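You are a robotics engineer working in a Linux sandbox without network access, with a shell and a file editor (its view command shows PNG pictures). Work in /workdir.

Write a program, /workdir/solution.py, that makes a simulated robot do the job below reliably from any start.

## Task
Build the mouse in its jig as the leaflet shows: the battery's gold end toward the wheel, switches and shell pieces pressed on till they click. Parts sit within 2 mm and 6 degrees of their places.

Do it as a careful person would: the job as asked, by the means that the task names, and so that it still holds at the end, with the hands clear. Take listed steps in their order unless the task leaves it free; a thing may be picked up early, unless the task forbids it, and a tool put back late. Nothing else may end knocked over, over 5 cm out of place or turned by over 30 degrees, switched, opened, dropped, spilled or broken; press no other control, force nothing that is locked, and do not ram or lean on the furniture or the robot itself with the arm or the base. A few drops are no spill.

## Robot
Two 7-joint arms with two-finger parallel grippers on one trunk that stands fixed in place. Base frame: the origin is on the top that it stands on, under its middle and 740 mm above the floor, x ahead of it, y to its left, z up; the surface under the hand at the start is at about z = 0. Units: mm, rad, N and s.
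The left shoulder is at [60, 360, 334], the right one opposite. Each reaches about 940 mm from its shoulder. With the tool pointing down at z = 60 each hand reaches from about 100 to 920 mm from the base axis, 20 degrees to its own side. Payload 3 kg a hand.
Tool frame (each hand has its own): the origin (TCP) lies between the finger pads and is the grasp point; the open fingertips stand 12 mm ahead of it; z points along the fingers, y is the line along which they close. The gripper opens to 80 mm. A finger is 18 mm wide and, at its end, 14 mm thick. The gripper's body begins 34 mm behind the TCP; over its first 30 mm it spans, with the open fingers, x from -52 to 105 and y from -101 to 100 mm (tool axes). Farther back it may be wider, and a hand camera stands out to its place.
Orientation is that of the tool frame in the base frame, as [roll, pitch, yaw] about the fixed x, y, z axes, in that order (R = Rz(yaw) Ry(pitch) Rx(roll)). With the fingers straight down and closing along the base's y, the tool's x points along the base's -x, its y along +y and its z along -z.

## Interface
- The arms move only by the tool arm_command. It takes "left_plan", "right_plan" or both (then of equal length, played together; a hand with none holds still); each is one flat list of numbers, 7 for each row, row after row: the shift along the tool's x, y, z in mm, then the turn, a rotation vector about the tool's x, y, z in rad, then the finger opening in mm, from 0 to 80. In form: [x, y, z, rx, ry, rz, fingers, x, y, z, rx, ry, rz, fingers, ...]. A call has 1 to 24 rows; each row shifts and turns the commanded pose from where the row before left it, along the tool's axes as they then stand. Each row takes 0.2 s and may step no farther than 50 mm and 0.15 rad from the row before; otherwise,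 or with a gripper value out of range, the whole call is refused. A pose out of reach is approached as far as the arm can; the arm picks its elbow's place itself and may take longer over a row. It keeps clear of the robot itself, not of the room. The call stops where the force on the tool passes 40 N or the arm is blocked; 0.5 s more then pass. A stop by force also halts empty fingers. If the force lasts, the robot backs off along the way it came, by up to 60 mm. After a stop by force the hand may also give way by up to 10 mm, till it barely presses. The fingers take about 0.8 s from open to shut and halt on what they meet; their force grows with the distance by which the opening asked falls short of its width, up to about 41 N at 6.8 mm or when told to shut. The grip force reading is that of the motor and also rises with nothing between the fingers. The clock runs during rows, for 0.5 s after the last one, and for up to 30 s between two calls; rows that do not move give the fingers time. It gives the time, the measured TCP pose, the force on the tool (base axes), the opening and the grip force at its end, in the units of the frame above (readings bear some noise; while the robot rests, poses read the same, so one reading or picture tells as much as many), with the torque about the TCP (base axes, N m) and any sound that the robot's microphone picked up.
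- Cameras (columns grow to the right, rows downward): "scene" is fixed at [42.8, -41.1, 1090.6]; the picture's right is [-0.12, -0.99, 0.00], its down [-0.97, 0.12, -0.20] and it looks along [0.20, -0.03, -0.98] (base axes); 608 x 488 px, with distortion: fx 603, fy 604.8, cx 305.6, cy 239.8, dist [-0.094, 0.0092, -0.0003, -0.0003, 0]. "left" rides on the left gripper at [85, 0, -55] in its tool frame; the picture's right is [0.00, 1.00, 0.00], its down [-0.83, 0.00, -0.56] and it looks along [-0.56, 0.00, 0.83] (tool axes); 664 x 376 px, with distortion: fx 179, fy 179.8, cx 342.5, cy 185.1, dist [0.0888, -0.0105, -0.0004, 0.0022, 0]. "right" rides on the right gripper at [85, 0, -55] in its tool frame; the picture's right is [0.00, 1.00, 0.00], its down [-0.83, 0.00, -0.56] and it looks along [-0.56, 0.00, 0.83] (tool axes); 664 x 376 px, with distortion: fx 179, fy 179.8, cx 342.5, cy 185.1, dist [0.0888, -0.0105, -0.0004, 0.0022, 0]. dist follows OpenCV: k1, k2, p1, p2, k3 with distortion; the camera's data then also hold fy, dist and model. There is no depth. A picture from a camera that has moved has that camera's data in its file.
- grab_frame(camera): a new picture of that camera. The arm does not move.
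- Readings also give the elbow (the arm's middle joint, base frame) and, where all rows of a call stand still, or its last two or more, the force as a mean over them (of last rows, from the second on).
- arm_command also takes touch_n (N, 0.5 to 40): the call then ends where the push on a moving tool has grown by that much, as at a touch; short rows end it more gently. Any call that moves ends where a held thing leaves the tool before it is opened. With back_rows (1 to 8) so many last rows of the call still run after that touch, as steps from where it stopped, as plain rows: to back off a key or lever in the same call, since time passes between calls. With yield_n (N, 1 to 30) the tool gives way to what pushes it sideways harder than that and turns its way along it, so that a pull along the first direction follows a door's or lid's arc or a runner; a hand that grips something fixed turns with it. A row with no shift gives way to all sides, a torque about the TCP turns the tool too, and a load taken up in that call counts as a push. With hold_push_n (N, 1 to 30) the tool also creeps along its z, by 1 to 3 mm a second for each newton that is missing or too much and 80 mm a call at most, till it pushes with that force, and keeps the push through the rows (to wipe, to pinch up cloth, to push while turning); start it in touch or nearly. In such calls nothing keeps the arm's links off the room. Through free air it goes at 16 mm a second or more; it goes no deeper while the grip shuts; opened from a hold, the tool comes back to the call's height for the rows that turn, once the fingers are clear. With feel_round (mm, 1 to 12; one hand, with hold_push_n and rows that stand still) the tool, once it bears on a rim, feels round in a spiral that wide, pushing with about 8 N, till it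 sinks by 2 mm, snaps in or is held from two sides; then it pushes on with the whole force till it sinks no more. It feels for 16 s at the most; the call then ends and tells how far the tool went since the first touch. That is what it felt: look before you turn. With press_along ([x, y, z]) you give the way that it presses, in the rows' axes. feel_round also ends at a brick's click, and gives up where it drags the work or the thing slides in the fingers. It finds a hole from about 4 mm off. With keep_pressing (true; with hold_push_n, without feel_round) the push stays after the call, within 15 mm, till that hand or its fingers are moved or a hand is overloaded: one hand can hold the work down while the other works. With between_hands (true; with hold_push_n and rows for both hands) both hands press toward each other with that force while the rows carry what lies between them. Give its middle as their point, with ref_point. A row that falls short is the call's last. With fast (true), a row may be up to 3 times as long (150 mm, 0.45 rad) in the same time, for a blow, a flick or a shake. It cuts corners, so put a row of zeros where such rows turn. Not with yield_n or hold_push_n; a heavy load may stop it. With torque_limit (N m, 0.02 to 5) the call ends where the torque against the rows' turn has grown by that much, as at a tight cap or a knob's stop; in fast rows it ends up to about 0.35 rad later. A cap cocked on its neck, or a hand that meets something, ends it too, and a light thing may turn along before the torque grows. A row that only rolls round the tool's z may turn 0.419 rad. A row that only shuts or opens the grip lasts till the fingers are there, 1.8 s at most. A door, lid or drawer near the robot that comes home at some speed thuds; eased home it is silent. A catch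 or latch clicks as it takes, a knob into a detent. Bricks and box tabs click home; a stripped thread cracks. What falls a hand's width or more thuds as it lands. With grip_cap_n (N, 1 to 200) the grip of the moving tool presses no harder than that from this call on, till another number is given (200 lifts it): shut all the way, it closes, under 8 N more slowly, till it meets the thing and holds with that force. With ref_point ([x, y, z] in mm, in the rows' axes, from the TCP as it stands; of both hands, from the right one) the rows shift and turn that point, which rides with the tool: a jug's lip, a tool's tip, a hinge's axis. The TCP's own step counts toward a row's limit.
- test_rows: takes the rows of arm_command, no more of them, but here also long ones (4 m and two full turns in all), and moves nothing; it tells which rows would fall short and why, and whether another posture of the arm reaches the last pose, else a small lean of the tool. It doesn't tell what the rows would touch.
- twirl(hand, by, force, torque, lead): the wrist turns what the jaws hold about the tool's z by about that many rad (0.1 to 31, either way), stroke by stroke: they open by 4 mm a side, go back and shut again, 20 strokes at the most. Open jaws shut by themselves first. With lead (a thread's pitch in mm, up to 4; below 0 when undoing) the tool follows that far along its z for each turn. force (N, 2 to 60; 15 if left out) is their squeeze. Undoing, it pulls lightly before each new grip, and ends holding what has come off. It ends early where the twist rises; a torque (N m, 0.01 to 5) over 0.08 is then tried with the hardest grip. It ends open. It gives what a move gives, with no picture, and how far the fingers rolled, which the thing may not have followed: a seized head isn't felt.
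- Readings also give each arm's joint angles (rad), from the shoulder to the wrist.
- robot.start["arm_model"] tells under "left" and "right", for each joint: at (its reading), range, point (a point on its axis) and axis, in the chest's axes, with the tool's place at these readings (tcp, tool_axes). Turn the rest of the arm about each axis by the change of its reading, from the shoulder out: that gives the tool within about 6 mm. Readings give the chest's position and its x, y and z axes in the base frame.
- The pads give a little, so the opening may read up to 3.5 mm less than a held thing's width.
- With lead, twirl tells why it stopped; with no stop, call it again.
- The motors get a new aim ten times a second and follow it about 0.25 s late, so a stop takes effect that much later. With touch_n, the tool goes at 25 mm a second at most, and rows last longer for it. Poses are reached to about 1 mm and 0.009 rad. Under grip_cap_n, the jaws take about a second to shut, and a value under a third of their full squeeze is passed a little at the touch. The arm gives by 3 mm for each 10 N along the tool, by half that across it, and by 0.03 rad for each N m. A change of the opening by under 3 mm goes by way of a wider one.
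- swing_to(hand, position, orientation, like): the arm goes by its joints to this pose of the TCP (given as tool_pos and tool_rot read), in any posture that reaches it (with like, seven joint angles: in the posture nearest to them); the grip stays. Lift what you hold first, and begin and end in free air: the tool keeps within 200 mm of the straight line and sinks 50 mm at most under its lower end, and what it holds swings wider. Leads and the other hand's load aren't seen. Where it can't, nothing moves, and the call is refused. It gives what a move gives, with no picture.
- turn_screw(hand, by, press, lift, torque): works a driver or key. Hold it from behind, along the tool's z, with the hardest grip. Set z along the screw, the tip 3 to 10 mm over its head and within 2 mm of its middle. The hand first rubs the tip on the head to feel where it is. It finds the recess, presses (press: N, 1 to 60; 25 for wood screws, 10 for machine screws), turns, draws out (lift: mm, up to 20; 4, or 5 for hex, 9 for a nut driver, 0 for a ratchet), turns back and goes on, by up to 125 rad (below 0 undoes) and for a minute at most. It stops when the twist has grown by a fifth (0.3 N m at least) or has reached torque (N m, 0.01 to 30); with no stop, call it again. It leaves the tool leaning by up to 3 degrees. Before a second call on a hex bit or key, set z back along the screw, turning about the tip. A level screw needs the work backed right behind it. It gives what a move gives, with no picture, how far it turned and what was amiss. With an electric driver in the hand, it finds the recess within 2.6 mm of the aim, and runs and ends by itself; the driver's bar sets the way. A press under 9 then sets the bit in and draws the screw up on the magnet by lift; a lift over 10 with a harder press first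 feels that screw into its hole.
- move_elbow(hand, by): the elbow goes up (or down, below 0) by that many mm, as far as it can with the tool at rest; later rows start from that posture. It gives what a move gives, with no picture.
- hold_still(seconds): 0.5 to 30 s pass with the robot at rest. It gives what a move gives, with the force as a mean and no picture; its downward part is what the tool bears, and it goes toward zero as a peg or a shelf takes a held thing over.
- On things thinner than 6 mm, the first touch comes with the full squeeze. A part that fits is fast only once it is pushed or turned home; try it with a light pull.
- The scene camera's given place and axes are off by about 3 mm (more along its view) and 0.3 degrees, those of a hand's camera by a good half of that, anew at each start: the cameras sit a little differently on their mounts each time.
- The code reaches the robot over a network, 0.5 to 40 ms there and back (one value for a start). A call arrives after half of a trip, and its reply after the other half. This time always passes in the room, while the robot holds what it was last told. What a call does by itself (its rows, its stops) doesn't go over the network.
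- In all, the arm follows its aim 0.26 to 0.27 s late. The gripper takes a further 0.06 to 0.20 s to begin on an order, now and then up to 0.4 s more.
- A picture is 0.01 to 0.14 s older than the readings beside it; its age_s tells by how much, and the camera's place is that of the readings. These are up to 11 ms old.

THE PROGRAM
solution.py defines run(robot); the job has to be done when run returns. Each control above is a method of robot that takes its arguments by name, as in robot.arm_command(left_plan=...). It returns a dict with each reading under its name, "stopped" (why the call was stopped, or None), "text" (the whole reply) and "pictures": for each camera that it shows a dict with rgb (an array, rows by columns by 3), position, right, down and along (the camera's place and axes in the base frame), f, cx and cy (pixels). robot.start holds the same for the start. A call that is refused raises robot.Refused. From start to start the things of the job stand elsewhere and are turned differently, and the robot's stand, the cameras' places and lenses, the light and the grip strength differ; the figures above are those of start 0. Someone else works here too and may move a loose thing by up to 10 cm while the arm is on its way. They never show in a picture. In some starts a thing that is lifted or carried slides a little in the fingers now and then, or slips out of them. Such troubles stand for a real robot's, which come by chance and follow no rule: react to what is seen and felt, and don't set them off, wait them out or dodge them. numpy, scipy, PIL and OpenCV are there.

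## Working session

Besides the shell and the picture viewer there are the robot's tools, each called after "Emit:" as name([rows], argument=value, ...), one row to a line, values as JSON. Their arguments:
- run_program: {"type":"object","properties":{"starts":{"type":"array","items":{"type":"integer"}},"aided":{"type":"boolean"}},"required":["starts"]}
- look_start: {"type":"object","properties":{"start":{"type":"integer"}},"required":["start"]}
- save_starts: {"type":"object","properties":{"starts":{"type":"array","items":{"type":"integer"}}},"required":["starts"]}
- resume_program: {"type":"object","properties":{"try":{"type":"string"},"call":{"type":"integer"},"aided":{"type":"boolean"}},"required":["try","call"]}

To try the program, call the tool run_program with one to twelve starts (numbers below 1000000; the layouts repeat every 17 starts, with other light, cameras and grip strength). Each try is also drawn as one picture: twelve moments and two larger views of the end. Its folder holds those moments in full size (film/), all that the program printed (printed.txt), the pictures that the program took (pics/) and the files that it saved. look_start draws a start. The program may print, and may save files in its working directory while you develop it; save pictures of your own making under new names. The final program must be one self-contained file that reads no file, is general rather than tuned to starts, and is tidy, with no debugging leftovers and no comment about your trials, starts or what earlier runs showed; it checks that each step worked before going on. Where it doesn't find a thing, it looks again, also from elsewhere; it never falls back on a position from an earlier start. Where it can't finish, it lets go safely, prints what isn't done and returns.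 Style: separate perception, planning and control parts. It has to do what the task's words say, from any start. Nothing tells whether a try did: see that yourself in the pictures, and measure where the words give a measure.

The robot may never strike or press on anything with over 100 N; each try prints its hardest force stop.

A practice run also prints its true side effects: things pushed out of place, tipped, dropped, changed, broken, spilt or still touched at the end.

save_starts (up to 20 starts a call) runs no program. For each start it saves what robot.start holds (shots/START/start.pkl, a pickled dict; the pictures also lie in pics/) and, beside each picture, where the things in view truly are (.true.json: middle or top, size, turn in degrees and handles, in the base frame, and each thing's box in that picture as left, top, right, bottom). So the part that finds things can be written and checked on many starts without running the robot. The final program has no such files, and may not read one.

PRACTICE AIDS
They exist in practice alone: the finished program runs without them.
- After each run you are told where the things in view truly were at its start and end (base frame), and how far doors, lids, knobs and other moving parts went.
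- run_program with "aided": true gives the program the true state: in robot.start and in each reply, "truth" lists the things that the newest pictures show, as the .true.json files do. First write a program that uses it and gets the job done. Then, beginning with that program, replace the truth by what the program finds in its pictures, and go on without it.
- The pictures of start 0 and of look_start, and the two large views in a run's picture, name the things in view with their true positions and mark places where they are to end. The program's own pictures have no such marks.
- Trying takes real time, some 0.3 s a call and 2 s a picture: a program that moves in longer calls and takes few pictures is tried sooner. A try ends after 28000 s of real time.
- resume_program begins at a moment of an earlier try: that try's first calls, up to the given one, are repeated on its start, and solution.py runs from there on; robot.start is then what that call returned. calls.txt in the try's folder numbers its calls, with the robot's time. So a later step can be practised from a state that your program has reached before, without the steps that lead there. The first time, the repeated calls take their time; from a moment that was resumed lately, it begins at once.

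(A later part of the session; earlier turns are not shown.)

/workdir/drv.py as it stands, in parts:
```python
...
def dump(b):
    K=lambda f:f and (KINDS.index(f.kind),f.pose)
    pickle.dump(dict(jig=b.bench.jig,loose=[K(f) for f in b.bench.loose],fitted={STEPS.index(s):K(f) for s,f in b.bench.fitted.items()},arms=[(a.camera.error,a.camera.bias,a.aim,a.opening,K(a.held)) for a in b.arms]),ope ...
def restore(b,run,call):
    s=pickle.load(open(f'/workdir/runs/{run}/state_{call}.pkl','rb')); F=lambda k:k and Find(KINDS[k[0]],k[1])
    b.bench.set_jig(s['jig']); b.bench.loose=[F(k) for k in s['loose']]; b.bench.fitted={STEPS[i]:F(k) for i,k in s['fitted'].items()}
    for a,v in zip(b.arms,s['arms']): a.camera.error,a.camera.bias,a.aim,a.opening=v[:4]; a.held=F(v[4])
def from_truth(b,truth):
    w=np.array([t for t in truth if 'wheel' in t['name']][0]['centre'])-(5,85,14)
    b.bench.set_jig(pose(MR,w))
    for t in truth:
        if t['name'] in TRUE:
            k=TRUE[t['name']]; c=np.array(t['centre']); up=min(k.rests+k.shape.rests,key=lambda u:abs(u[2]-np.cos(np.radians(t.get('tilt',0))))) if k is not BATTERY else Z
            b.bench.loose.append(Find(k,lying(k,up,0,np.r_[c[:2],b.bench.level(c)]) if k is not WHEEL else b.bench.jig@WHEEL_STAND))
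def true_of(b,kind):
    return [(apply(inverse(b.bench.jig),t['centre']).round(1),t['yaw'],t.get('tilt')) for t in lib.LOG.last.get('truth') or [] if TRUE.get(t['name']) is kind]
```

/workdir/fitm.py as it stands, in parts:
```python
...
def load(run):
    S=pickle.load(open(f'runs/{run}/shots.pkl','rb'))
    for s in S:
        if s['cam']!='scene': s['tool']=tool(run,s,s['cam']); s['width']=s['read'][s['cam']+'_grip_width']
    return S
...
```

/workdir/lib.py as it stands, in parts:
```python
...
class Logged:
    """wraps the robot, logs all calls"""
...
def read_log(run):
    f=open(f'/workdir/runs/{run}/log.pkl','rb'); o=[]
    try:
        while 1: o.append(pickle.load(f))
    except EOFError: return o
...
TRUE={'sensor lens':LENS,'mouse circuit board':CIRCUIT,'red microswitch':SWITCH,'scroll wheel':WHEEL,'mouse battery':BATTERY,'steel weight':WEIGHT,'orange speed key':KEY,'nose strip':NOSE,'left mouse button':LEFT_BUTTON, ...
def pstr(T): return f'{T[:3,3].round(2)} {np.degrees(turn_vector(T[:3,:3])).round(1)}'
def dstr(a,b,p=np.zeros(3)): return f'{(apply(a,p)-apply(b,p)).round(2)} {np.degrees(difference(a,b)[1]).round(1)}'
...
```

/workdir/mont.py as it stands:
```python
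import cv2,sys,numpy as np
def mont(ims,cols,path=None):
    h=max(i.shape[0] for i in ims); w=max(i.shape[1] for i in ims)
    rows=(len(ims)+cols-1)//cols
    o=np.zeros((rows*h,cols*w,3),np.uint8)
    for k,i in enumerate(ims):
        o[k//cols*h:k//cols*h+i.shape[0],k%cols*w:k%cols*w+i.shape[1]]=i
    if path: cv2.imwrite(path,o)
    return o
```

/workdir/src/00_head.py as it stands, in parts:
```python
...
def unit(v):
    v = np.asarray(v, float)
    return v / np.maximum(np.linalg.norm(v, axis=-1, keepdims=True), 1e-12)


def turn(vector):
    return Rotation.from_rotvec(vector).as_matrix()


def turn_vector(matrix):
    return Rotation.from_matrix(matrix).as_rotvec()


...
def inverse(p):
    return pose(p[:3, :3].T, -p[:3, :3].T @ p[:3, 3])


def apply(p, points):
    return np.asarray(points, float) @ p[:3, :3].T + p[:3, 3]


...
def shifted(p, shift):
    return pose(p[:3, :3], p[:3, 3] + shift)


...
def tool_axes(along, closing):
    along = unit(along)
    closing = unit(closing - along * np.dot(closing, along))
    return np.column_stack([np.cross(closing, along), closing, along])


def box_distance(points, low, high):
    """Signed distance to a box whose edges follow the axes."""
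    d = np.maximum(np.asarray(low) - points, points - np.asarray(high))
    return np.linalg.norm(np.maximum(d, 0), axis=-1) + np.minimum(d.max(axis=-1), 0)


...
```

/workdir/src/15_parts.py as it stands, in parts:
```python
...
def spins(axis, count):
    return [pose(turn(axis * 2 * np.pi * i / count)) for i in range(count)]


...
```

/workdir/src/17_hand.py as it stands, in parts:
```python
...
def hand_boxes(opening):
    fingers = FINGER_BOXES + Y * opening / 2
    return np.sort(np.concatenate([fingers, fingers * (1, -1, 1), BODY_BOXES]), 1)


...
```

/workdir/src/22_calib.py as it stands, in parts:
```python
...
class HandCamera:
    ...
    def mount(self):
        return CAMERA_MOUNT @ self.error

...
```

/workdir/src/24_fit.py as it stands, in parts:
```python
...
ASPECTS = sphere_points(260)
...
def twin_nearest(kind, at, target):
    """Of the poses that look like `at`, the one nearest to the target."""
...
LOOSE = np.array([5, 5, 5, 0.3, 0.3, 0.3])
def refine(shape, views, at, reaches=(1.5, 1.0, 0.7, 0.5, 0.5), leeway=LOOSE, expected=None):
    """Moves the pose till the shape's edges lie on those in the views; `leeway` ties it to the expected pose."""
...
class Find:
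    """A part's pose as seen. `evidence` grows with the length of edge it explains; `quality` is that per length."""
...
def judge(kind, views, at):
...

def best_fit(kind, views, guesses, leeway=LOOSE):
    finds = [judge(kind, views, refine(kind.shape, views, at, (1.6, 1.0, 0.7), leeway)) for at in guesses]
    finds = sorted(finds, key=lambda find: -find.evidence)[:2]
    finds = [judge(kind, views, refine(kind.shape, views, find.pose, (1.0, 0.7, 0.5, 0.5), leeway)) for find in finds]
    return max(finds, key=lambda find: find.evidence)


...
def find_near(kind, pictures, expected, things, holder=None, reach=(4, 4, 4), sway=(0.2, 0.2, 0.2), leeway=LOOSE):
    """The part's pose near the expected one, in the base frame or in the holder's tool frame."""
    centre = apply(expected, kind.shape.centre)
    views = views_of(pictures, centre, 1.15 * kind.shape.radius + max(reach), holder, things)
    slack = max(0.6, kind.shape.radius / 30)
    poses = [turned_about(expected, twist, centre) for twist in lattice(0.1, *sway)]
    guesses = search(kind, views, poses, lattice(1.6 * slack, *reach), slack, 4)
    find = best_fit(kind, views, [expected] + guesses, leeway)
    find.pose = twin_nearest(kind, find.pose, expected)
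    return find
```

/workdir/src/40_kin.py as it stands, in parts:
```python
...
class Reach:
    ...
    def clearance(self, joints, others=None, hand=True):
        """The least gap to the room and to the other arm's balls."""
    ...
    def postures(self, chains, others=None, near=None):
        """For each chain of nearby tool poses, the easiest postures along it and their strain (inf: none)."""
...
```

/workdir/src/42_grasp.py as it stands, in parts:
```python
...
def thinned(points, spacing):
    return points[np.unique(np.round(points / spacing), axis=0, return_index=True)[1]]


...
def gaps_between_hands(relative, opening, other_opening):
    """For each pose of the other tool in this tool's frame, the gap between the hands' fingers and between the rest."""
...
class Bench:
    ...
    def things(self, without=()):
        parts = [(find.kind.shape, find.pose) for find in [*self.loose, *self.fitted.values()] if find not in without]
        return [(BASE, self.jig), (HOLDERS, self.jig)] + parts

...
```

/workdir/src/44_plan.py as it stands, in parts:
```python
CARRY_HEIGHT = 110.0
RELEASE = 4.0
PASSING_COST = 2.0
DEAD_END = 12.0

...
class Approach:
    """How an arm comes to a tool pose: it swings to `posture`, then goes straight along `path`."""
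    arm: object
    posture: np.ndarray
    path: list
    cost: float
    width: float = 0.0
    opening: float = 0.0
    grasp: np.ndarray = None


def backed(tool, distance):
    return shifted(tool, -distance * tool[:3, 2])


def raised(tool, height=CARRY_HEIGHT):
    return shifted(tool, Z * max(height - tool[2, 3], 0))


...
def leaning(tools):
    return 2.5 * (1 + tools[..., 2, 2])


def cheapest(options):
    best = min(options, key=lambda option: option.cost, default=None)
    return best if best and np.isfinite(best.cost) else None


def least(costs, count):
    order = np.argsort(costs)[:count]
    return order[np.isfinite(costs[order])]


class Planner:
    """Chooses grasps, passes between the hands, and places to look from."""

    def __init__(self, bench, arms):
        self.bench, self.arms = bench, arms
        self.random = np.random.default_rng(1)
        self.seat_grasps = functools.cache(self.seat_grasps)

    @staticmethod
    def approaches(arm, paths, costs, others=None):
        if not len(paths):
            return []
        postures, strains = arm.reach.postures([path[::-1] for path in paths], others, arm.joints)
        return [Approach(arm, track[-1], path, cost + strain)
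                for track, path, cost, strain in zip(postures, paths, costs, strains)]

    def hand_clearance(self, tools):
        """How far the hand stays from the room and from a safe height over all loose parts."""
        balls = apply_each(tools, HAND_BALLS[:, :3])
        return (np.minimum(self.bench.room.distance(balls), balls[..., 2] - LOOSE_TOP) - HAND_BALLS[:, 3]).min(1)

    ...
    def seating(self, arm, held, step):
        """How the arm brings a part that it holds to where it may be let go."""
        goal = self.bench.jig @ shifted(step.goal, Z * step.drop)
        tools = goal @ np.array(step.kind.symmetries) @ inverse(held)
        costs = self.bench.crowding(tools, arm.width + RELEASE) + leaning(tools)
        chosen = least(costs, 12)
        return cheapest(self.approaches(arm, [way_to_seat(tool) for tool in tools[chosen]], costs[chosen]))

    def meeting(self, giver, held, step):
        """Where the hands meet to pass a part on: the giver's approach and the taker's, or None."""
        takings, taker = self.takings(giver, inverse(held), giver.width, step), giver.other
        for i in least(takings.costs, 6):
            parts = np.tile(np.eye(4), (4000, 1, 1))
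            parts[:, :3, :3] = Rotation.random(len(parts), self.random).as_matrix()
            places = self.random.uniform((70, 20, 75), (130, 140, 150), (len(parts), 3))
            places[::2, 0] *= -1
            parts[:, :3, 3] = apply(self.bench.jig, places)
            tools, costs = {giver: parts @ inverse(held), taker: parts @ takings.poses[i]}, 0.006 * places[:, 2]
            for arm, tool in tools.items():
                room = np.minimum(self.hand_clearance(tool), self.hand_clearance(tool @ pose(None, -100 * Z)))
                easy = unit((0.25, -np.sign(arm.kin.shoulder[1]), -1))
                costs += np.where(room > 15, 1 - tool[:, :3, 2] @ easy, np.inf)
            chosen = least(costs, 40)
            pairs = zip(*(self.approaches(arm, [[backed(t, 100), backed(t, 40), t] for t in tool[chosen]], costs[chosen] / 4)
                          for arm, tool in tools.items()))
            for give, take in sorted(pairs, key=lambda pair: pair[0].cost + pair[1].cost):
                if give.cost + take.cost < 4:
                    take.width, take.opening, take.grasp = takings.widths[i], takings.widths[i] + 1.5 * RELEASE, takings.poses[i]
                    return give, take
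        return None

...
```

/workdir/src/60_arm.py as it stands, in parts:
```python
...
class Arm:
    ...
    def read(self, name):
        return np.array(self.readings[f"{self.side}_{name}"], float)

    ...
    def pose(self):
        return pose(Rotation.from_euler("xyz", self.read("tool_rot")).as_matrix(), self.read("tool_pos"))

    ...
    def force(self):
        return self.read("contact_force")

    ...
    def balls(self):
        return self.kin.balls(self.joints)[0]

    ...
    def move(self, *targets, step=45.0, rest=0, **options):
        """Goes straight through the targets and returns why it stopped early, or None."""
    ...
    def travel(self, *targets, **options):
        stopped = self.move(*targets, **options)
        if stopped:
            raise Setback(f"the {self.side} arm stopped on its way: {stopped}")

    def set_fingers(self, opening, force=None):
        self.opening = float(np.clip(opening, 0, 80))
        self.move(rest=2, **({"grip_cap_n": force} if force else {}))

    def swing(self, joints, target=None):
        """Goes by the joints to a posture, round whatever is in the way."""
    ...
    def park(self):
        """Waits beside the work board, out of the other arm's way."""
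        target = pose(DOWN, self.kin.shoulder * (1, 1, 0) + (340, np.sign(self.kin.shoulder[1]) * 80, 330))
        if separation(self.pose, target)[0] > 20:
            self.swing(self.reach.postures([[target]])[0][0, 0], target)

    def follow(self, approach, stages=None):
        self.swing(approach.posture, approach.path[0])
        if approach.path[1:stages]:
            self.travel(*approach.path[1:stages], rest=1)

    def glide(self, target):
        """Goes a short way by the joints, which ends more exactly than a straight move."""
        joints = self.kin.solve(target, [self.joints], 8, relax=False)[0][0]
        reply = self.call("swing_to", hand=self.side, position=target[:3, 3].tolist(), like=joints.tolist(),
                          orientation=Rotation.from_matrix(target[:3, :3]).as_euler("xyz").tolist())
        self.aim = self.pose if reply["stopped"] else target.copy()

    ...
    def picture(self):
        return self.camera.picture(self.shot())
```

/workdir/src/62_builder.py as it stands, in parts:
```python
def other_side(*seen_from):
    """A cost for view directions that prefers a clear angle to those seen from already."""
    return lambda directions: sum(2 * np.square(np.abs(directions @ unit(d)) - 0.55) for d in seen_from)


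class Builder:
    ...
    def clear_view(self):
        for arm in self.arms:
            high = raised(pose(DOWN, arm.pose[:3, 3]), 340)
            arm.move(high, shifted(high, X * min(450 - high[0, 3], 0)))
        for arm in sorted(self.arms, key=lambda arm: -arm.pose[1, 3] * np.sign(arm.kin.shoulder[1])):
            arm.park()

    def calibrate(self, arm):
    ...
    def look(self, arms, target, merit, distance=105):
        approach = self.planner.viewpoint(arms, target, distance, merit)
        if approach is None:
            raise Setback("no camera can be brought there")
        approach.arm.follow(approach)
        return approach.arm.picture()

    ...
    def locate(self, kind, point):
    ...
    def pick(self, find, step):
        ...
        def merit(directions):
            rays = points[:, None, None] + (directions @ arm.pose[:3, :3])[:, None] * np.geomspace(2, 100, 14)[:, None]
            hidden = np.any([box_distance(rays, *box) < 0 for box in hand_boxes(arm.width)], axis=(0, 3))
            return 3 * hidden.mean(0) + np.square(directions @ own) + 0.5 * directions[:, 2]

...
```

```bash
cd /workdir && cat src/60_arm.py src/62_builder.py lib.py drv.py dev_a.py
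```

```text
# =============================================================================
# CONTROL: moving the arms
# =============================================================================

class Setback(Exception):
    """A step did not work; it may be tried again."""


class Arm:
    """One arm with its gripper and camera."""

    def __init__(self, robot, side, readings, room):
        self.robot, self.side, self.readings = robot, side, readings
        self.kin = Kinematics(readings["arm_model"][side], np.array(readings["chest position"]))
        self.reach = Reach(self.kin, room)
        self.other = None
        self.aim = self.pose
        self.opening = min(80.0, self.width)
        self.camera = HandCamera()
        self.held = None
        self.sounds = []

    def read(self, name):
        return np.array(self.readings[f"{self.side}_{name}"], float)

    @property
    def pose(self):
        return pose(Rotation.from_euler("xyz", self.read("tool_rot")).as_matrix(), self.read("tool_pos"))

    @property
    def joints(self):
        return self.read("joint angles")

    @property
    def width(self):
        return float(self.read("grip_width"))

    @property
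    def force(self):
        return self.read("contact_force")

    @property
    def balls(self):
        return self.kin.balls(self.joints)[0]

    def call(self, control, **arguments):
        reply = getattr(self.robot, control)(**arguments)
        self.readings.update(reply)
        self.sounds += [line for line in reply["text"].splitlines() if "sound" in line or "heard" in line]
        return reply

    def rows(self, targets, step):
        rows, at = [], self.aim
        for target in targets:
            shift = target[:3, 3] - at[:3, 3]
            twist = turn_vector(at[:3, :3].T @ target[:3, :3])
            count = int(max(np.linalg.norm(shift) / step, np.linalg.norm(twist) / 0.14)) + 1
            for i in range(count):
                axes = at[:3, :3] @ turn(twist * i / count)
                rows.append([*(axes.T @ shift / count), *(twist / count), self.opening])
            at = target
        return rows

    def move(self, *targets, step=45.0, rest=0, **options):
        """Goes straight through the targets and returns why it stopped early, or None."""
        rows = self.rows(targets, step) + [[0] * 6 + [self.opening]] * rest
        self.aim = targets[-1].copy() if targets else self.aim
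        for first in range(0, len(rows), 24):
            plan = [float(v) for row in rows[first:first + 24] for v in row]
            reply = self.call("arm_command", **{f"{self.side}_plan": plan}, **options)
            stopped = reply["stopped"] or ("out of reach" if "out of reach" in reply["text"] else None)
            if stopped or "hold_push_n" in options or "yield_n" in options:
                self.aim = self.pose
            if stopped:
                return stopped
        return None

    def travel(self, *targets, **options):
        stopped = self.move(*targets, **options)
        if stopped:
            raise Setback(f"the {self.side} arm stopped on its way: {stopped}")

    def set_fingers(self, opening, force=None):
        self.opening = float(np.clip(opening, 0, 80))
        self.move(rest=2, **({"grip_cap_n": force} if force else {}))

    def swing(self, joints, target=None):
        """Goes by the joints to a posture, round whatever is in the way."""
        way = self.reach.way(self.joints, joints, self.other.balls)
        if way is None:
            raise Setback(f"the {self.side} arm finds no free way")
        for via in way:
            goal = target if via is way[-1] and target is not None else self.kin.forward(via)[0][0]
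            try:
                reply = self.call("swing_to", hand=self.side, position=goal[:3, 3].tolist(), like=via.tolist(),
                                  orientation=Rotation.from_matrix(goal[:3, :3]).as_euler("xyz").tolist())
            except self.robot.Refused as refusal:
                raise Setback(f"the {self.side} arm may not swing: {refusal}") from None
            self.aim = self.pose if reply["stopped"] else goal.copy()
            if reply["stopped"]:
                raise Setback(f"the {self.side} arm stopped in a swing: {reply['stopped']}")

    def park(self):
        """Waits beside the work board, out of the other arm's way."""
        target = pose(DOWN, self.kin.shoulder * (1, 1, 0) + (340, np.sign(self.kin.shoulder[1]) * 80, 330))
        if separation(self.pose, target)[0] > 20:
            self.swing(self.reach.postures([[target]])[0][0, 0], target)

    def follow(self, approach, stages=None):
        self.swing(approach.posture, approach.path[0])
        if approach.path[1:stages]:
            self.travel(*approach.path[1:stages], rest=1)

    def glide(self, target):
        """Goes a short way by the joints, which ends more exactly than a straight move."""
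        joints = self.kin.solve(target, [self.joints], 8, relax=False)[0][0]
        reply = self.call("swing_to", hand=self.side, position=target[:3, 3].tolist(), like=joints.tolist(),
                          orientation=Rotation.from_matrix(target[:3, :3]).as_euler("xyz").tolist())
        self.aim = self.pose if reply["stopped"] else target.copy()

    def shot(self):
        data = self.robot.grab_frame(camera=self.side)["pictures"][self.side]
        return {**data, "tool": self.pose, "hands": {arm.side: (hand_shape(arm.width), arm.pose) for arm in (self, self.other)}}

    def picture(self):
        return self.camera.picture(self.shot())
def other_side(*seen_from):
    """A cost for view directions that prefers a clear angle to those seen from already."""
    return lambda directions: sum(2 * np.square(np.abs(directions @ unit(d)) - 0.55) for d in seen_from)


class Builder:
    def __init__(self, robot):
        readings = dict(robot.start)
        chest = np.array(readings["chest position"])
        room = Room([readings["arm_model"][side]["point"][0] + chest for side in ("left", "right")])
        self.arms = left, right = [Arm(robot, side, readings, room) for side in ("left", "right")]
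        left.other, right.other = right, left
        self.bench = Bench(room)
        self.planner = Planner(self.bench, self.arms)

    def clear_view(self):
        for arm in self.arms:
            high = raised(pose(DOWN, arm.pose[:3, 3]), 340)
            arm.move(high, shifted(high, X * min(450 - high[0, 3], 0)))
        for arm in sorted(self.arms, key=lambda arm: -arm.pose[1, 3] * np.sign(arm.kin.shoulder[1])):
            arm.park()

    def calibrate(self, arm):
        shots, side = [], np.sign(arm.kin.shoulder[1])
        for heading, lean in ((0.7, 0), (0, -0.45), (0, 0.3), (-1.5, -0.45), (-1.5, 0.2), (-3, 0)):
            rotation = turn(Z * side * heading) @ turn(Y * lean) @ DOWN
            tool = pose(rotation, self.bench.jig[:3, 3] + 7 * Z - rotation @ (45, 0, 72))
            approach = cheapest(self.planner.approaches(arm, [[raised(tool, 90)]], [0], arm.other.balls))
            if approach:
                arm.follow(approach)
                shots.append(arm.shot())
        jig, sightings = arm.camera.calibrate(shots, self.bench.jig)
        self.bench.set_jig(jig)
        return sightings

    def look(self, arms, target, merit, distance=105):
        approach = self.planner.viewpoint(arms, target, distance, merit)
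        if approach is None:
            raise Setback("no camera can be brought there")
        approach.arm.follow(approach)
        return approach.arm.picture()

    def nearer_arm(self, point):
        return min(self.arms, key=lambda arm: abs(np.linalg.norm((point - arm.kin.shoulder)[:2]) - 450))

    def locate(self, kind, point):
        arm = self.nearer_arm(point)
        arm.other.park()
        above = self.look([arm], point, lambda directions: 4 * (1 - directions[:, 2]))
        aslant = self.look([arm], point, other_side(above.pose[:3, 3] - point))
        ground = np.r_[point[:2], self.bench.level(point)]
        if kind is WHEEL:
            return find_near(kind, [above, aslant], self.bench.jig @ WHEEL_STAND, self.bench.things(self.bench.loose))
        return find_lying(kind, [above, aslant], ground, 8, self.bench.things(self.bench.loose))

    def pick(self, find, step):
        approach = self.planner.pick(find, step)
        arm, tool = approach.arm, approach.path[-1]
        arm.other.park()
        arm.opening = approach.opening
        arm.follow(approach, 2)
        tool = shifted(tool, Z * max(0.3 - self.bench.finger_height(tool[None], approach.opening)[0], 0))
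        arm.travel(backed(tool, 15), rest=2)
        arm.glide(backed(tool, 12))
        arm.glide(tool)
        print('  at pick', dstr(arm.pose, tool), 'open', approach.opening, arm.width, arm.force)
        arm.set_fingers(0, GRIP)
        print('  width', arm.width, 'expected', approach.width, arm.force, arm.read('gripper_force'))
        arm.held = Find(find.kind, inverse(arm.pose) @ find.pose)
        self.bench.loose.remove(find)
        arm.travel(shifted(tool, 20 * Z), raised(tool), step=20)
        arm.held = self.find_held(arm, [arm.picture()])
        return arm

    def find_held(self, arm, pictures):
        leeway = (2, 0.5, 2, 0.05, 0.15, 0.05) if len(pictures) > 1 else (0.5, 0.5, 0.5, 0.03, 0.05, 0.03)
        find = find_near(arm.held.kind, pictures, arm.held.pose, self.bench.things(), arm.side, (4, 2, 4), (0.1, 0.4, 0.1), leeway)
        print('  held', len(pictures), dstr(find.pose, arm.held.pose, find.kind.shape.centre), round(find.evidence), round(find.quality, 2), arm.width)
        return find

    def pass_on(self, giver, step):
        give, take = self.planner.meeting(giver, giver.held.pose, step)
        taker = take.arm
        taker.park()
        giver.follow(give)
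        taker.opening = take.opening
        taker.follow(take, 2)
        giver.held = self.find_held(giver, [giver.picture(), taker.picture()])
        tool = giver.pose @ giver.held.pose @ take.grasp
        taker.travel(backed(tool, 15), rest=1)
        taker.glide(backed(tool, 12))
        taker.glide(tool)
        print('  at take', dstr(taker.pose, tool), taker.force)
        taker.set_fingers(0, GRIP)
        print('  width', taker.width, 'expected', take.width, taker.force)
        taker.held, giver.held = Find(step.kind, inverse(taker.pose) @ giver.pose @ giver.held.pose), None
        giver.set_fingers(giver.width + RELEASE + 1)
        giver.travel(backed(giver.aim, 20), backed(giver.aim, 100), step=20)
        taker.held = self.find_held(taker, [taker.picture(), giver.picture()])
        giver.park()
        return taker

    def watch(self, arm, target):
        """Brings the other hand's camera to where it sees the target well."""
        held = arm.held
        points = np.r_[apply(arm.pose @ held.pose, thinned(held.kind.shape.skin, held.kind.shape.radius / 3)), target + lattice(1, 2, 2, 1)]
        points = apply(inverse(arm.pose), points)
        own = unit((arm.pose @ CAMERA_MOUNT)[:3, 3] - target)

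        def merit(directions):
            rays = points[:, None, None] + (directions @ arm.pose[:3, :3])[:, None] * np.geomspace(2, 100, 14)[:, None]
            hidden = np.any([box_distance(rays, *box) < 0 for box in hand_boxes(arm.width)], axis=(0, 3))
            return 3 * hidden.mean(0) + np.square(directions @ own) + 0.5 * directions[:, 2]

        return self.look([arm.other], target, merit, 110)

    def seat(self, arm, step):
        approach = self.planner.seating(arm, arm.held.pose, step)
        goal = twin_nearest(step.kind, self.bench.jig @ step.goal, approach.path[-1] @ arm.held.pose)
        arm.other.park()
        arm.follow(approach, 2)
        arm.travel(shifted(goal, Z * (step.lead + 6)) @ inverse(arm.held.pose), rest=1)
        seen = self.watch(arm, apply(self.bench.jig @ step.goal, step.foot) + Z * (step.lead + 8))
        arm.held = self.find_held(arm, [arm.picture(), seen])
        return twin_nearest(step.kind, goal, arm.pose @ arm.held.pose)


GRIP = 25
"""dev: loads all src parts into one namespace"""
import os
for _v in('OMP_NUM_THREADS','OPENBLAS_NUM_THREADS'): os.environ[_v]='1'
import glob as _g, pickle, time, sys
for _f in sorted(_g.glob('/workdir/src/*.py')):
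    exec(compile(open(_f).read(),_f,'exec'),globals())
np.set_printoptions(precision=2,suppress=True,linewidth=170)
from mont import mont
MR=turn(-Z*np.pi/2)
LOG=None
class Logged:
    """wraps the robot, logs all calls"""
    def __init__(s,robot):
        global LOG; LOG=s
        s._r=robot; s.start=robot.start; s.Refused=robot.Refused; s.n=0; s.truth={}; s.f=open('log.pkl','wb'); s.t0=time.time(); s.fits=0
        pickle.dump({k:v for k,v in s.start.items() if k!='pictures'},open('start.pkl','wb'))
    def __getattr__(s,name):
        def f(**kw):
            t=time.time(); r=getattr(s._r,name)(**kw); s.n+=1
            pickle.dump((name,kw,{k:v for k,v in r.items() if k!='pictures'},time.time()-t),s.f); s.f.flush()
            s.last=r
            return r
        return f
def read_log(run):
    f=open(f'/workdir/runs/{run}/log.pkl','rb'); o=[]
    try:
        while 1: o.append(pickle.load(f))
    except EOFError: return o
def overlay(v,shape,T,px=360,g=.7,edges=True):
    k=px/v.size; im=cv2.resize((255*(np.clip(v.rgb,0,255)/255)**g).astype(np.uint8)[...,::-1],(px,px),interpolation=cv2.INTER_CUBIC).copy()
    if edges:
        o=v.outline(shape,T,max(.5,5/k/v.scale))
        for p in (o.pixels+.5)*k-.5: cv2.circle(im,tuple(np.int32(p*16)),8,(0,255,255),-1,cv2.LINE_AA,4)
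    return im
def make_arms(robot):
    rd=dict(robot.start)
    room=Room([np.array(rd['arm_model'][h]['point'][0])+rd['chest position'] for h in('left','right')])
    L,R=[Arm(robot,h,rd,room) for h in('left','right')]; L.other=R; R.other=L
    return L,R,room
TRUE={'sensor lens':LENS,'mouse circuit board':CIRCUIT,'red microswitch':SWITCH,'scroll wheel':WHEEL,'mouse battery':BATTERY,'steel weight':WEIGHT,'orange speed key':KEY,'nose strip':NOSE,'left mouse button':LEFT_BUTTON,'right mouse button':RIGHT_BUTTON,'teal palm cover':COVER}
def pstr(T): return f'{T[:3,3].round(2)} {np.degrees(turn_vector(T[:3,:3])).round(1)}'
def dstr(a,b,p=np.zeros(3)): return f'{(apply(a,p)-apply(b,p)).round(2)} {np.degrees(difference(a,b)[1]).round(1)}'
def pack(p):
    q=Picture.__new__(Picture); q.__dict__.update(p.__dict__); q.rgb=cv2.imencode('.png',p.rgb.astype(np.uint8))[1]; q.open=None; return q
def unpack(q):
    q.rgb=cv2.imdecode(q.rgb,1).astype(np.float32); q.open=np.ones(q.rgb.shape[:2],np.float32); return q
_best_fit=best_fit; _views_of=views_of; LASTV=None; TAG=['']
def views_of(*a,**k):
    global LASTV; LASTV=(a,k); return _views_of(*a,**k)
def best_fit(kind,views,*a,**k):
    f=_best_fit(kind,views,*a,**k); f.views=None
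    global TILES
    TILES=[overlay(v,kind.shape,f.pose,300) for v in views]
    cv2.putText(TILES[0],f'{LOG.n if LOG else 0} {TAG[0]} {kind.name} e{f.evidence:.0f} q{f.quality:.2f}',(2,14),0,.45,(255,255,255))
    if LOG:
        LOG.fits+=1; os.makedirs('fit',exist_ok=True); mont(TILES,len(TILES),f'fit/{LOG.n:04d}_{LOG.fits:03d}.jpg')
    return f
_picture=HandCamera.picture
def _pic(self,data):
    p=_picture(self,data); p.call=data.get('call')
    if LOG and p.call:
        os.makedirs('cam',exist_ok=True); pickle.dump((p.pose,data['side'],data['widths'],{k:v[1] for k,v in data['hands'].items()},{k:v for k,v in data.items() if k not in('rgb','hands')}),open(f'cam/{p.call}.pkl','wb'))
    return p
HandCamera.picture=_pic
_shot=Arm.shot
def _sh(self):
    d=_shot(self); d.update(call=LOG.n,side=self.side,widths={a.side:a.width for a in(self,self.other)}); return d
Arm.shot=_sh
def load_pic(run,call):
    T,side,w,h,d=pickle.load(open(f'/workdir/runs/{run}/cam/{call}.pkl','rb'))
    d['rgb']=cv2.imread(f'/workdir/runs/{run}/pics/{call:03d}_{side}.png')[...,::-1]; d['hands']={k:(hand_shape(w[k]),h[k]) for k in h}
    p=Picture(d,T); p.call=call; p.data=d; return p
"""dev driver"""
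from lib import *
import lib, traceback
def dump(b):
    K=lambda f:f and (KINDS.index(f.kind),f.pose)
    pickle.dump(dict(jig=b.bench.jig,loose=[K(f) for f in b.bench.loose],fitted={STEPS.index(s):K(f) for s,f in b.bench.fitted.items()},arms=[(a.camera.error,a.camera.bias,a.aim,a.opening,K(a.held)) for a in b.arms]),open(f'state_{lib.LOG.n}.pkl','wb'))
def restore(b,run,call):
    s=pickle.load(open(f'/workdir/runs/{run}/state_{call}.pkl','rb')); F=lambda k:k and Find(KINDS[k[0]],k[1])
    b.bench.set_jig(s['jig']); b.bench.loose=[F(k) for k in s['loose']]; b.bench.fitted={STEPS[i]:F(k) for i,k in s['fitted'].items()}
    for a,v in zip(b.arms,s['arms']): a.camera.error,a.camera.bias,a.aim,a.opening=v[:4]; a.held=F(v[4])
def from_truth(b,truth):
    w=np.array([t for t in truth if 'wheel' in t['name']][0]['centre'])-(5,85,14)
    b.bench.set_jig(pose(MR,w))
    for t in truth:
        if t['name'] in TRUE:
            k=TRUE[t['name']]; c=np.array(t['centre']); up=min(k.rests+k.shape.rests,key=lambda u:abs(u[2]-np.cos(np.radians(t.get('tilt',0))))) if k is not BATTERY else Z
            b.bench.loose.append(Find(k,lying(k,up,0,np.r_[c[:2],b.bench.level(c)]) if k is not WHEEL else b.bench.jig@WHEEL_STAND))
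def true_of(b,kind):
    return [(apply(inverse(b.bench.jig),t['centre']).round(1),t['yaw'],t.get('tilt')) for t in lib.LOG.last.get('truth') or [] if TRUE.get(t['name']) is kind]
import sys; sys.path.insert(0,'/workdir')
from drv import *
def run(robot):
    robot=Logged(robot); b=Builder(robot); b.clear_view()
    from_truth(b,robot.grab_frame(camera='scene')['truth'])
    for a in b.arms: print(b.calibrate(a),pstr(b.bench.jig)); a.park()
    for step in STEPS[:8]:
        dump(b); print(robot.n,step.kind.name)
        old=[f for f in b.bench.loose if f.kind is step.kind][0]; b.bench.loose.remove(old)
        f=b.locate(step.kind,old.centre); b.bench.loose.append(f); print('  found',f.centre-old.centre,round(f.quality,2))
        arm=b.pick(f,step); goal=b.seat(arm,step)
        T=lambda h:shifted(goal,Z*h)@inverse(arm.held.pose)
        def st(tag): print('  ',tag,dstr(inverse(b.bench.jig)@arm.pose,inverse(b.bench.jig)@T(0)),arm.force,robot.last.get('stopped'),arm.sounds); arm.sounds.clear()
        dump(b)
        for h in (step.lead+3,step.lead+1,step.lead+1,*np.arange(step.lead-1,step.drop,-2.5),step.drop): arm.glide(T(h)); st(round(h,1))
        if step.clicks:
            arm.move(T(-8),step=2,touch_n=15); st('press'); print(robot.last['text'][:300])
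            arm.glide(T(0))
        arm.set_fingers(arm.width+RELEASE); arm.travel(T(20),step=10); arm.held=None
        P=[arm.other.picture(),arm.picture()]
        f=find_near(step.kind,P,goal,b.bench.things()); print('  placed',dstr(inverse(b.bench.jig)@f.pose,inverse(b.bench.jig)@goal,step.kind.shape.centre),round(f.quality,2),true_of(b,step.kind))
        b.bench.fitted[step]=f
        arm.other.travel(backed(arm.other.aim,50)); arm.travel(raised(arm.aim))
```

View /workdir/start0/pics/000_scene.png

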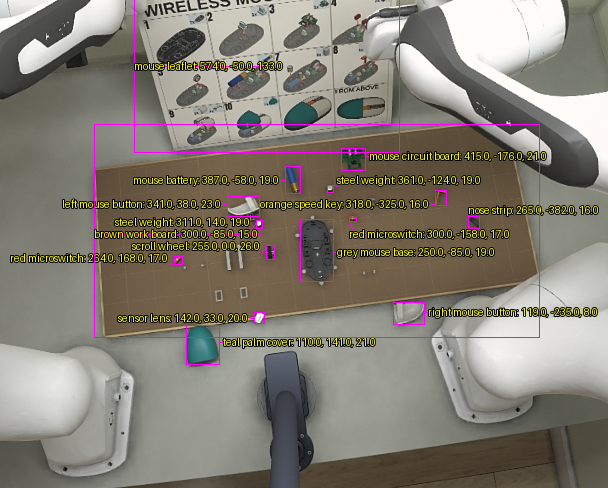

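```bash
cd /workdir && ls runs/011_start10 runs/011_start10/film && cat runs/011_start10/printed.txt && tail -5 runs/011_start10/calls.txt && cat mont.py
```

```text
runs/011_start10:
calls.txt
cam
film
film.png
fit
log.pkl
pics
printed.txt
solution.py
start.pkl
state_29.pkl

runs/011_start10/film:
00_0s.png
01_6s.png
02_11s.png
03_18s.png
04_25s.png
05_31s.png
06_45s.png
07_51s.png
08_57s.png
09_63s.png
10_74s.png
11_74s.png
33 [249.79 -34.88  11.99] [  0.    0.  -90.2]
29 [249.85 -34.91  11.98] [ -0.    0.  -90.2]
29 lens
  found [-0.12  0.58 -0.3 ] 0.52
  at pick [ 0.18 -0.03  0.14] [ 0.2 -0.  -0.1] open 8.8 8.8 [-0.7  0.3  0.6]
  width 3.7 expected 4.800000000000001 [-0.9 -1.  -0.6] 28.2
  held 1 [-2.43  0.13  1.46] [0.4 3.  0.7] 34 0.46 3.7
Traceback (most recent call last):
  File "solution.py", line 11, in run
    arm=b.pick(f,step); goal=b.seat(arm,step)
                             ~~~~~~^^^^^^^^^^
  File "/workdir/src/62_builder.py", line 123, in seat
    seen = self.watch(arm, apply(self.bench.jig @ step.goal, step.foot) + Z * (step.lead + 8))
  File "/workdir/src/62_builder.py", line 115, in watch
    return self.look([arm.other], target, merit, 110)
           ~~~~~~~~~^^^^^^^^^^^^^^^^^^^^^^^^^^^^^^^^^
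  File "/workdir/src/62_builder.py", line 39, in look
    raise Setback("no camera can be brought there")
lib.Setback: no camera can be brought there
42 68.1 s arm_command
43 68.2 s grab_frame
44 71.8 s swing_to
45 72.8 s arm_command
46 73.7 s arm_command
import cv2,sys,numpy as np
def mont(ims,cols,path=None):
    h=max(i.shape[0] for i in ims); w=max(i.shape[1] for i in ims)
    rows=(len(ims)+cols-1)//cols
    o=np.zeros((rows*h,cols*w,3),np.uint8)
    for k,i in enumerate(ims):
        o[k//cols*h:k//cols*h+i.shape[0],k%cols*w:k%cols*w+i.shape[1]]=i
    if path: cv2.imwrite(path,o)
    return o
```

```bash
cd /workdir && cat >> drv.py <<'EOF'
class Fake:
    Refused=RuntimeError
    def __init__(s,run,call):
        s.start=pickle.load(open(f'/workdir/runs/{run}/start.pkl','rb'))
        for n,kw,r,t in read_log(run)[:call]: s.start.update(r)
def offline(run,call,state):
    b=Builder(Fake(run,call)); restore(b,run,state); return b
EOF
cat > t10.py <<'EOF'
from drv import *
b=offline('011_start10',46,29)
for a in b.arms: print(a.side,pstr(a.pose),a.joints,a.width)
arm=[a for a in b.arms if a.width<10][0]
arm.held=Find(LENS,inverse(arm.pose)@b.bench.jig@shifted(STEPS[0].goal,8*Z))
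target=apply(b.bench.jig@STEPS[0].goal,(0,0,10))
P=b.planner
for distance in (110,130,150,180):
    directions = ASPECTS[ASPECTS[:, 2] > 0.2]
    cameras = np.array([pose(tool_axes(-d, np.cross(d, Z)), target + distance * d) for d in directions])
    aims = np.array([pose(turn(X * up) @ turn(Y * aside)) for up, aside in ((-0.3, 0), (-0.3, 0.55), (-0.3, -0.55), (0.05, 0))])
    tools = (cameras[:, None, None] @ np.array(spins(Z, 12))[:, None] @ aims @ inverse(CAMERA_MOUNT)).reshape(-1, 4, 4)
    ok=P.hand_clearance(tools)>14
    g=np.minimum(*gaps_between_hands(inverse(arm.pose)@tools[ok],arm.width+20,80))
    T=tools[ok][g>15]
    print(distance,len(tools),ok.sum(),len(T))
    if len(T):
        T=T[::max(1,len(T)//60)]
        for o in (None,arm.balls):
            A=P.approaches(arm.other,[[backed(t,50),t] for t in T],np.zeros(len(T)),o)
            print(len(T),np.isfinite([a.cost for a in A]).sum())
EOF
python t10.py
```

```text
left [399.8 439.8 329.7] [   0.1 -179.8    0.3] [-0.24 -0.62  0.01  2.67  0.01  1.1  -0.24] 79.9
right [261.2 -32.6  46.7] [-126.2  125.9    3.3] [ 1.    0.25  0.05  2.76  0.18  0.09 -0.71] 3.7
110 4992 416 0
130 4992 795 0
150 4992 1259 0
180 4992 1821 3
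3 0
3 0
```

```bash
cd /workdir && python - <<'EOF'
import re
p='src/44_plan.py'; s=open(p).read()
i=s.index('    def meeting(self')
s=s[:i]+'''    def rendezvous(self, holder, guest_tool):
        """Approaches that bring the holder's hand, and the other hand to a pose in its tool frame, together."""
        own = np.tile(np.eye(4), (4000, 1, 1))
        own[:, :3, :3] = Rotation.random(len(own), self.random).as_matrix()
        places = self.random.uniform((70, 20, 75), (130, 140, 160), (len(own), 3))
        places[::2, 0] *= -1
        own[:, :3, 3] = apply(self.bench.jig, places)
        tools, costs = {holder: own, holder.other: own @ guest_tool}, 0.006 * places[:, 2]
        for arm, tool in tools.items():
            room = np.minimum(self.hand_clearance(tool), self.hand_clearance(tool @ pose(None, -STAND_OFF * Z)))
            easy = unit((0.25, -np.sign(arm.kin.shoulder[1]), -1))
            costs += np.where(room > 15, 1 - tool[:, :3, 2] @ easy, np.inf)
        chosen = least(costs, 40)
        pairs = zip(*(self.approaches(arm, [[backed(t, STAND_OFF), backed(t, 40), t] for t in tool[chosen]], costs[chosen] / 4)
                      for arm, tool in tools.items()))
        for hold, visit in sorted(pairs, key=lambda pair: pair[0].cost + pair[1].cost):
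            if hold.cost + visit.cost < 4 and all(
                    a.arm.reach.clearance(a.postures, b.arm.kin.balls(b.postures[-1])[0], hand=False).min() > 0
                    for a, b in ((hold, visit), (visit, hold))):
                return hold, visit
        return None

    def meeting(self, giver, step):
        """Where the hands meet to pass a part on: the giver's approach and the taker's, or None."""
        takings = self.takings(giver, inverse(giver.held.pose), giver.width, step)
        for i in least(takings.costs, 6):
            pair = self.rendezvous(giver, giver.held.pose @ takings.poses[i])
            if pair:
                take = pair[1]
                take.width, take.opening, take.grasp = takings.widths[i], takings.widths[i] + 1.5 * RELEASE, takings.poses[i]
                return pair
        return None

    def inspection(self, holder):
        """How to show a held part to the other hand's camera: the holder's approach and the viewer's, or None."""
        held, shape = holder.held, holder.held.kind.shape
        rays = apply(held.pose, thinned(shape.skin, shape.radius / 3))[:, None, None] + ASPECTS[:, None] * np.geomspace(2, 100, 14)[:, None]
        hidden = np.any([box_distance(rays, *box) < 0 for box in hand_boxes(holder.width + 1)], axis=(0, 3)).mean(0)
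        prices = 3 * hidden + 3 * np.square(ASPECTS @ unit(CAMERA_MOUNT[:3, 3] - held.centre))
        tools, costs = camera_tools(held.centre, 78 + shape.radius, ASPECTS, prices)
        chosen = least(costs + np.square(tools[:, 2, 2] + 0.2), 600)
        gaps = gaps_between_hands(tools[chosen], holder.width, holder.other.width)
        for i in chosen[np.minimum(*gaps) > 18][:40:5]:
            pair = self.rendezvous(holder, tools[i])
            if pair:
                return pair
        return None

    def viewpoint(self, arms, target, distance, merit):
        """How to bring a camera to look at the target; `merit` gives a cost for each direction from the target."""
        directions = ASPECTS[ASPECTS[:, 2] > 0.2]
        tools, costs = camera_tools(target, distance, directions, merit(directions))
        costs = np.where(self.hand_clearance(tools) > 14, costs + 0.2 * leaning(tools), np.inf)
        found = []
        for arm in arms:
            own = costs + 0.1 * np.linalg.norm(turn_vector(tools[:, :3, :3] @ arm.pose[:3, :3].T), axis=1)
            chosen = least(own, 900)
            for batch in (chosen[:16], chosen[16:200:4], chosen[200::10]):
                best = cheapest(self.approaches(arm, [[tool] for tool in tools[batch]], own[batch]))
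                if best:
                    found.append(best)
                    if best.cost < own[batch[-1]] + 0.6:
                        break
        return cheapest(found)
'''
s=s.replace('''class Planner:''','''def camera_tools(target, distance, directions, prices):
    """Tool poses whose camera sees the target from the given directions, and their costs."""
    cameras = np.array([pose(tool_axes(-d, np.cross(d, Z)), target + distance * d) for d in directions])
    aims = np.array([pose(turn(X * up) @ turn(Y * aside)) for up, aside in ((-0.3, 0), (-0.3, 0.55), (-0.3, -0.55), (0.05, 0))])
    tools = cameras[:, None, None] @ np.array(spins(Z, 12))[:, None] @ aims @ inverse(CAMERA_MOUNT)
    return tools.reshape(-1, 4, 4), (np.repeat(prices, 12)[:, None] + (0, 0.1, 0.1, 0.15)).ravel()


class Planner:''')
s=s.replace("RELEASE = 4.0\n","RELEASE = 4.0\nSTAND_OFF = 80.0\n")
s=s.replace('''it swings to `posture`, then goes straight along `path`."""
    arm: object
    posture: np.ndarray''','''it swings to the start of `path`, then goes straight along it."""
    arm: object
    postures: np.ndarray''').replace("Approach(arm, track[-1], path","Approach(arm, track[::-1], path")
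open(p,'w').write(s)

p='src/60_arm.py'; s=open(p).read()
s=s.replace("self.swing(approach.posture, approach.path[0])","self.swing(approach.postures[0], approach.path[0])")
open(p,'w').write(s)

p='src/24_fit.py'; s=open(p).read()
s=s.replace('''def best_fit(kind, views, guesses, leeway=LOOSE):
    finds = [judge(kind, views, refine(kind.shape, views, at, (1.6, 1.0, 0.7), leeway)) for at in guesses]''','''def best_fit(kind, views, guesses, leeway=LOOSE, expected=None):
    finds = [judge(kind, views, refine(kind.shape, views, at, (1.6, 1.0, 0.7), leeway)) for at in guesses]''')
s=s.replace("(1.0, 0.7, 0.5, 0.5), leeway)) for find in finds]","(1.0, 0.7, 0.5, 0.5), leeway, expected))\n             for find in finds]")
s=s.replace("[expected] + guesses, leeway)","[expected] + guesses, leeway, expected)")
open(p,'w').write(s)

p='src/62_builder.py'; s=open(p).read()
i=s.index("        arm.held = self.find_held(arm, [arm.picture()])")
s=s[:i]+'''        print('  slid', self.slid(arm))
        return arm

    def find_held(self, arm, pictures):
        leeway = (2, 0.5, 2, 0.05, 0.15, 0.05) if len(pictures) > 1 else (0.2, 0.2, 0.2, 0.01, 0.02, 0.01)
        find = find_near(arm.held.kind, pictures, arm.held.pose, self.bench.things(), arm.side, (4, 2, 4), (0.1, 0.4, 0.1), leeway)
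        print('  held', len(pictures), dstr(find.pose, arm.held.pose, find.kind.shape.centre), round(find.evidence), round(find.quality, 2), arm.width)
        return find

    def slid(self, arm):
        """How far the held part has moved in the view of the hand's own camera."""
        find, camera = self.find_held(arm, [arm.picture()]), arm.camera.mount[:3, 3]
        rays = [unit(apply(at.pose, find.kind.shape.vertices) - camera) for at in (find, arm.held)]
        return np.linalg.norm(rays[0] - rays[1], axis=1).mean() * np.linalg.norm(find.centre - camera)

    def meet(self, hold, visit, stages=None):
        visit.arm.park()
        hold.arm.swing(hold.postures[-1], hold.path[-1])
        visit.arm.follow(visit, stages)

    def inspect(self, arm):
        self.meet(*self.planner.inspection(arm))
        arm.held = self.find_held(arm, [arm.picture(), arm.other.picture()])
        arm.other.travel(backed(arm.other.aim, STAND_OFF))

    def pass_on(self, giver, step):
        give, take = self.planner.meeting(giver, step)
        taker = take.arm
        taker.opening = take.opening
        self.meet(give, take, 2)
        giver.held = self.find_held(giver, [giver.picture(), taker.picture()])
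        tool = giver.pose @ giver.held.pose @ take.grasp
        taker.travel(backed(tool, 15), rest=1)
        taker.glide(backed(tool, 12))
        taker.glide(tool)
        print('  at take', dstr(taker.pose, tool), taker.force)
        taker.set_fingers(0, GRIP)
        print('  width', taker.width, 'expected', take.width, taker.force)
        taker.held, giver.held = Find(step.kind, inverse(taker.pose) @ giver.pose @ giver.held.pose), None
        giver.set_fingers(giver.width + RELEASE + 1)
        giver.travel(backed(giver.aim, 20), backed(giver.aim, STAND_OFF), step=20)
        return taker

    def seat(self, arm, step):
        approach = self.planner.seating(arm, arm.held.pose, step)
        goal = twin_nearest(step.kind, self.bench.jig @ step.goal, approach.path[-1] @ arm.held.pose)
        arm.other.park()
        arm.follow(approach, 2)
        arm.travel(shifted(goal, Z * (step.lead + 6)) @ inverse(arm.held.pose), rest=1)
        print('  slid', self.slid(arm))
        return goal


GRIP = 25
'''
open(p,'w').write(s)
EOF
cat > dev_a.py <<'EOF'
import sys; sys.path.insert(0,'/workdir')
from drv import *
RES=None
def run(robot):
    robot=Logged(robot); b=Builder(robot)
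    if RES: restore(b,*RES); robot.n=RES[1]
    else:
        b.clear_view()
        from_truth(b,robot.grab_frame(camera='scene')['truth'])
        for a in b.arms: print(b.calibrate(a),pstr(b.bench.jig)); a.park()
    for step in STEPS:
        if step in b.bench.fitted: continue
        dump(b); print(robot.n,step.kind.name)
        old=[f for f in b.bench.loose if f.kind is step.kind][0]; b.bench.loose.remove(old)
        c=min([np.array(t['centre']) for t in robot.grab_frame(camera='scene')['truth'] if TRUE.get(t['name']) is step.kind] or [old.centre],key=lambda c:np.linalg.norm(c-old.centre))
        f=b.locate(step.kind,c); b.bench.loose.append(f); print('  found',f.centre-c,round(f.quality,2))
        arm=b.pick(f,step); b.inspect(arm)
        if not b.planner.seating(arm,arm.held.pose,step): arm=b.pass_on(arm,step); b.inspect(arm)
        goal=b.seat(arm,step); print('  grasp',arm.side,pstr(inverse(arm.held.pose)))
        T=lambda h:shifted(goal,Z*h)@inverse(arm.held.pose)
        def st(tag): print('  ',tag,dstr(inverse(b.bench.jig)@arm.pose@arm.held.pose,inverse(b.bench.jig)@goal,step.foot),arm.force,robot.last.get('stopped') or '',arm.sounds or ''); arm.sounds.clear()
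        dump(b); print('  hover',robot.n)
        for h in (step.lead+3,step.lead+1,step.lead+1,*np.arange(step.lead-1,step.drop,-2.5),step.drop):
            arm.glide(T(h)); st(round(h,1))
            if arm.force[2]>5:
                arm.move(rest=2,hold_push_n=8,feel_round=2,press_along=(arm.pose[:3,:3].T@-Z).tolist()); st('feel'); print(robot.last['text'][:300]); break
        if step.clicks and not step.drop:
            arm.move(T(-8),step=2,touch_n=15); st('press'); print(robot.last['text'][:200])
            arm.glide(T(0))
        arm.set_fingers(arm.width+RELEASE+1); arm.travel(T(20),step=10); arm.held=None
        arm.travel(raised(arm.aim)); c=apply(goal,step.kind.shape.centre)
        P=[b.look([arm],c,lambda d:4*(1-d[:,2]))]; P.append(b.look([arm],c,other_side(P[0].pose[:3,3]-c)))
        f=find_near(step.kind,P,goal,b.bench.things()); print('  placed',dstr(inverse(b.bench.jig)@f.pose,inverse(b.bench.jig)@goal,step.kind.shape.centre),round(f.quality,2),true_of(b,step.kind))
        b.bench.fitted[step]=f
EOF
cp dev_a.py solution.py
cat > t10.py <<'EOF'
from drv import *
b=offline('011_start10',46,29)
arm=[a for a in b.arms if a.width<10][0]
arm.held=Find(LENS,inverse(arm.pose)@b.bench.jig@shifted(STEPS[0].goal,8*Z))
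t=time.time(); h,v=b.planner.inspection(arm); print(time.time()-t)
for a in h,v: print(a.arm.side,a.cost,pstr(a.path[-1]),a.path[-1][:3,2],a.postures[-1])
print(apply(inverse(h.path[-1])@v.path[-1],CAMERA_MOUNT[:3,3]))
EOF
python t10.py
```

```text
0.6261777877807617
right 0.7430048632090833 [ 280.32 -127.    152.44] [-94.3 -53.   22.1] [-0.68  0.67 -0.3 ] [ 0.32  0.18 -0.04  2.63  1.    1.45  1.63]
left 0.8137283458325377 [198.36 -85.41 120.59] [159.1  19.1  46. ] [ 0.55 -0.16 -0.82] [ 1.28  0.16  0.05  2.53 -1.37  0.53 -0.33]
[ 40.29 -69.61  61.72]
```

```bash
cd /workdir && ls runs | tail -3 && cmp dev_a.py solution.py && grep -n "def " src/44_plan.py src/62_builder.py
```

```text
010_start10
010_start2
011_start10
src/44_plan.py:20:def backed(tool, distance):
src/44_plan.py:24:def raised(tool, height=CARRY_HEIGHT):
src/44_plan.py:28:def way_to_grasp(tool):
src/44_plan.py:32:def way_to_seat(tool):
src/44_plan.py:36:def leaning(tools):
src/44_plan.py:40:def cheapest(options):
src/44_plan.py:45:def least(costs, count):
src/44_plan.py:50:def camera_tools(target, distance, directions, prices):
src/44_plan.py:61:    def __init__(self, bench, arms):
src/44_plan.py:67:    def approaches(arm, paths, costs, others=None):
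src/44_plan.py:74:    def hand_clearance(self, tools):
src/44_plan.py:79:    def seat_grasps(self, step):
src/44_plan.py:94:    def pick_options(self, find):
src/44_plan.py:107:    def picks(self, arm, find, options, extra, count):
src/44_plan.py:116:    def pick(self, find, step):
src/44_plan.py:129:    def takings(self, giver, grasp, width, step):
src/44_plan.py:140:    def seating(self, arm, held, step):
src/44_plan.py:148:    def rendezvous(self, holder, guest_tool):
src/44_plan.py:170:    def meeting(self, giver, step):
src/44_plan.py:181:    def inspection(self, holder):
src/44_plan.py:196:    def viewpoint(self, arms, target, distance, merit):
src/62_builder.py:1:def other_side(*seen_from):
src/62_builder.py:7:    def __init__(self, robot):
src/62_builder.py:16:    def clear_view(self):
src/62_builder.py:23:    def calibrate(self, arm):
src/62_builder.py:36:    def look(self, arms, target, merit, distance=105):
src/62_builder.py:43:    def nearer_arm(self, point):
src/62_builder.py:46:    def locate(self, kind, point):
src/62_builder.py:56:    def pick(self, find, step):
src/62_builder.py:75:    def find_held(self, arm, pictures):
src/62_builder.py:81:    def slid(self, arm):
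src/62_builder.py:87:    def meet(self, hold, visit, stages=None):
src/62_builder.py:92:    def inspect(self, arm):
src/62_builder.py:97:    def pass_on(self, giver, step):
src/62_builder.py:115:    def seat(self, arm, step):
```

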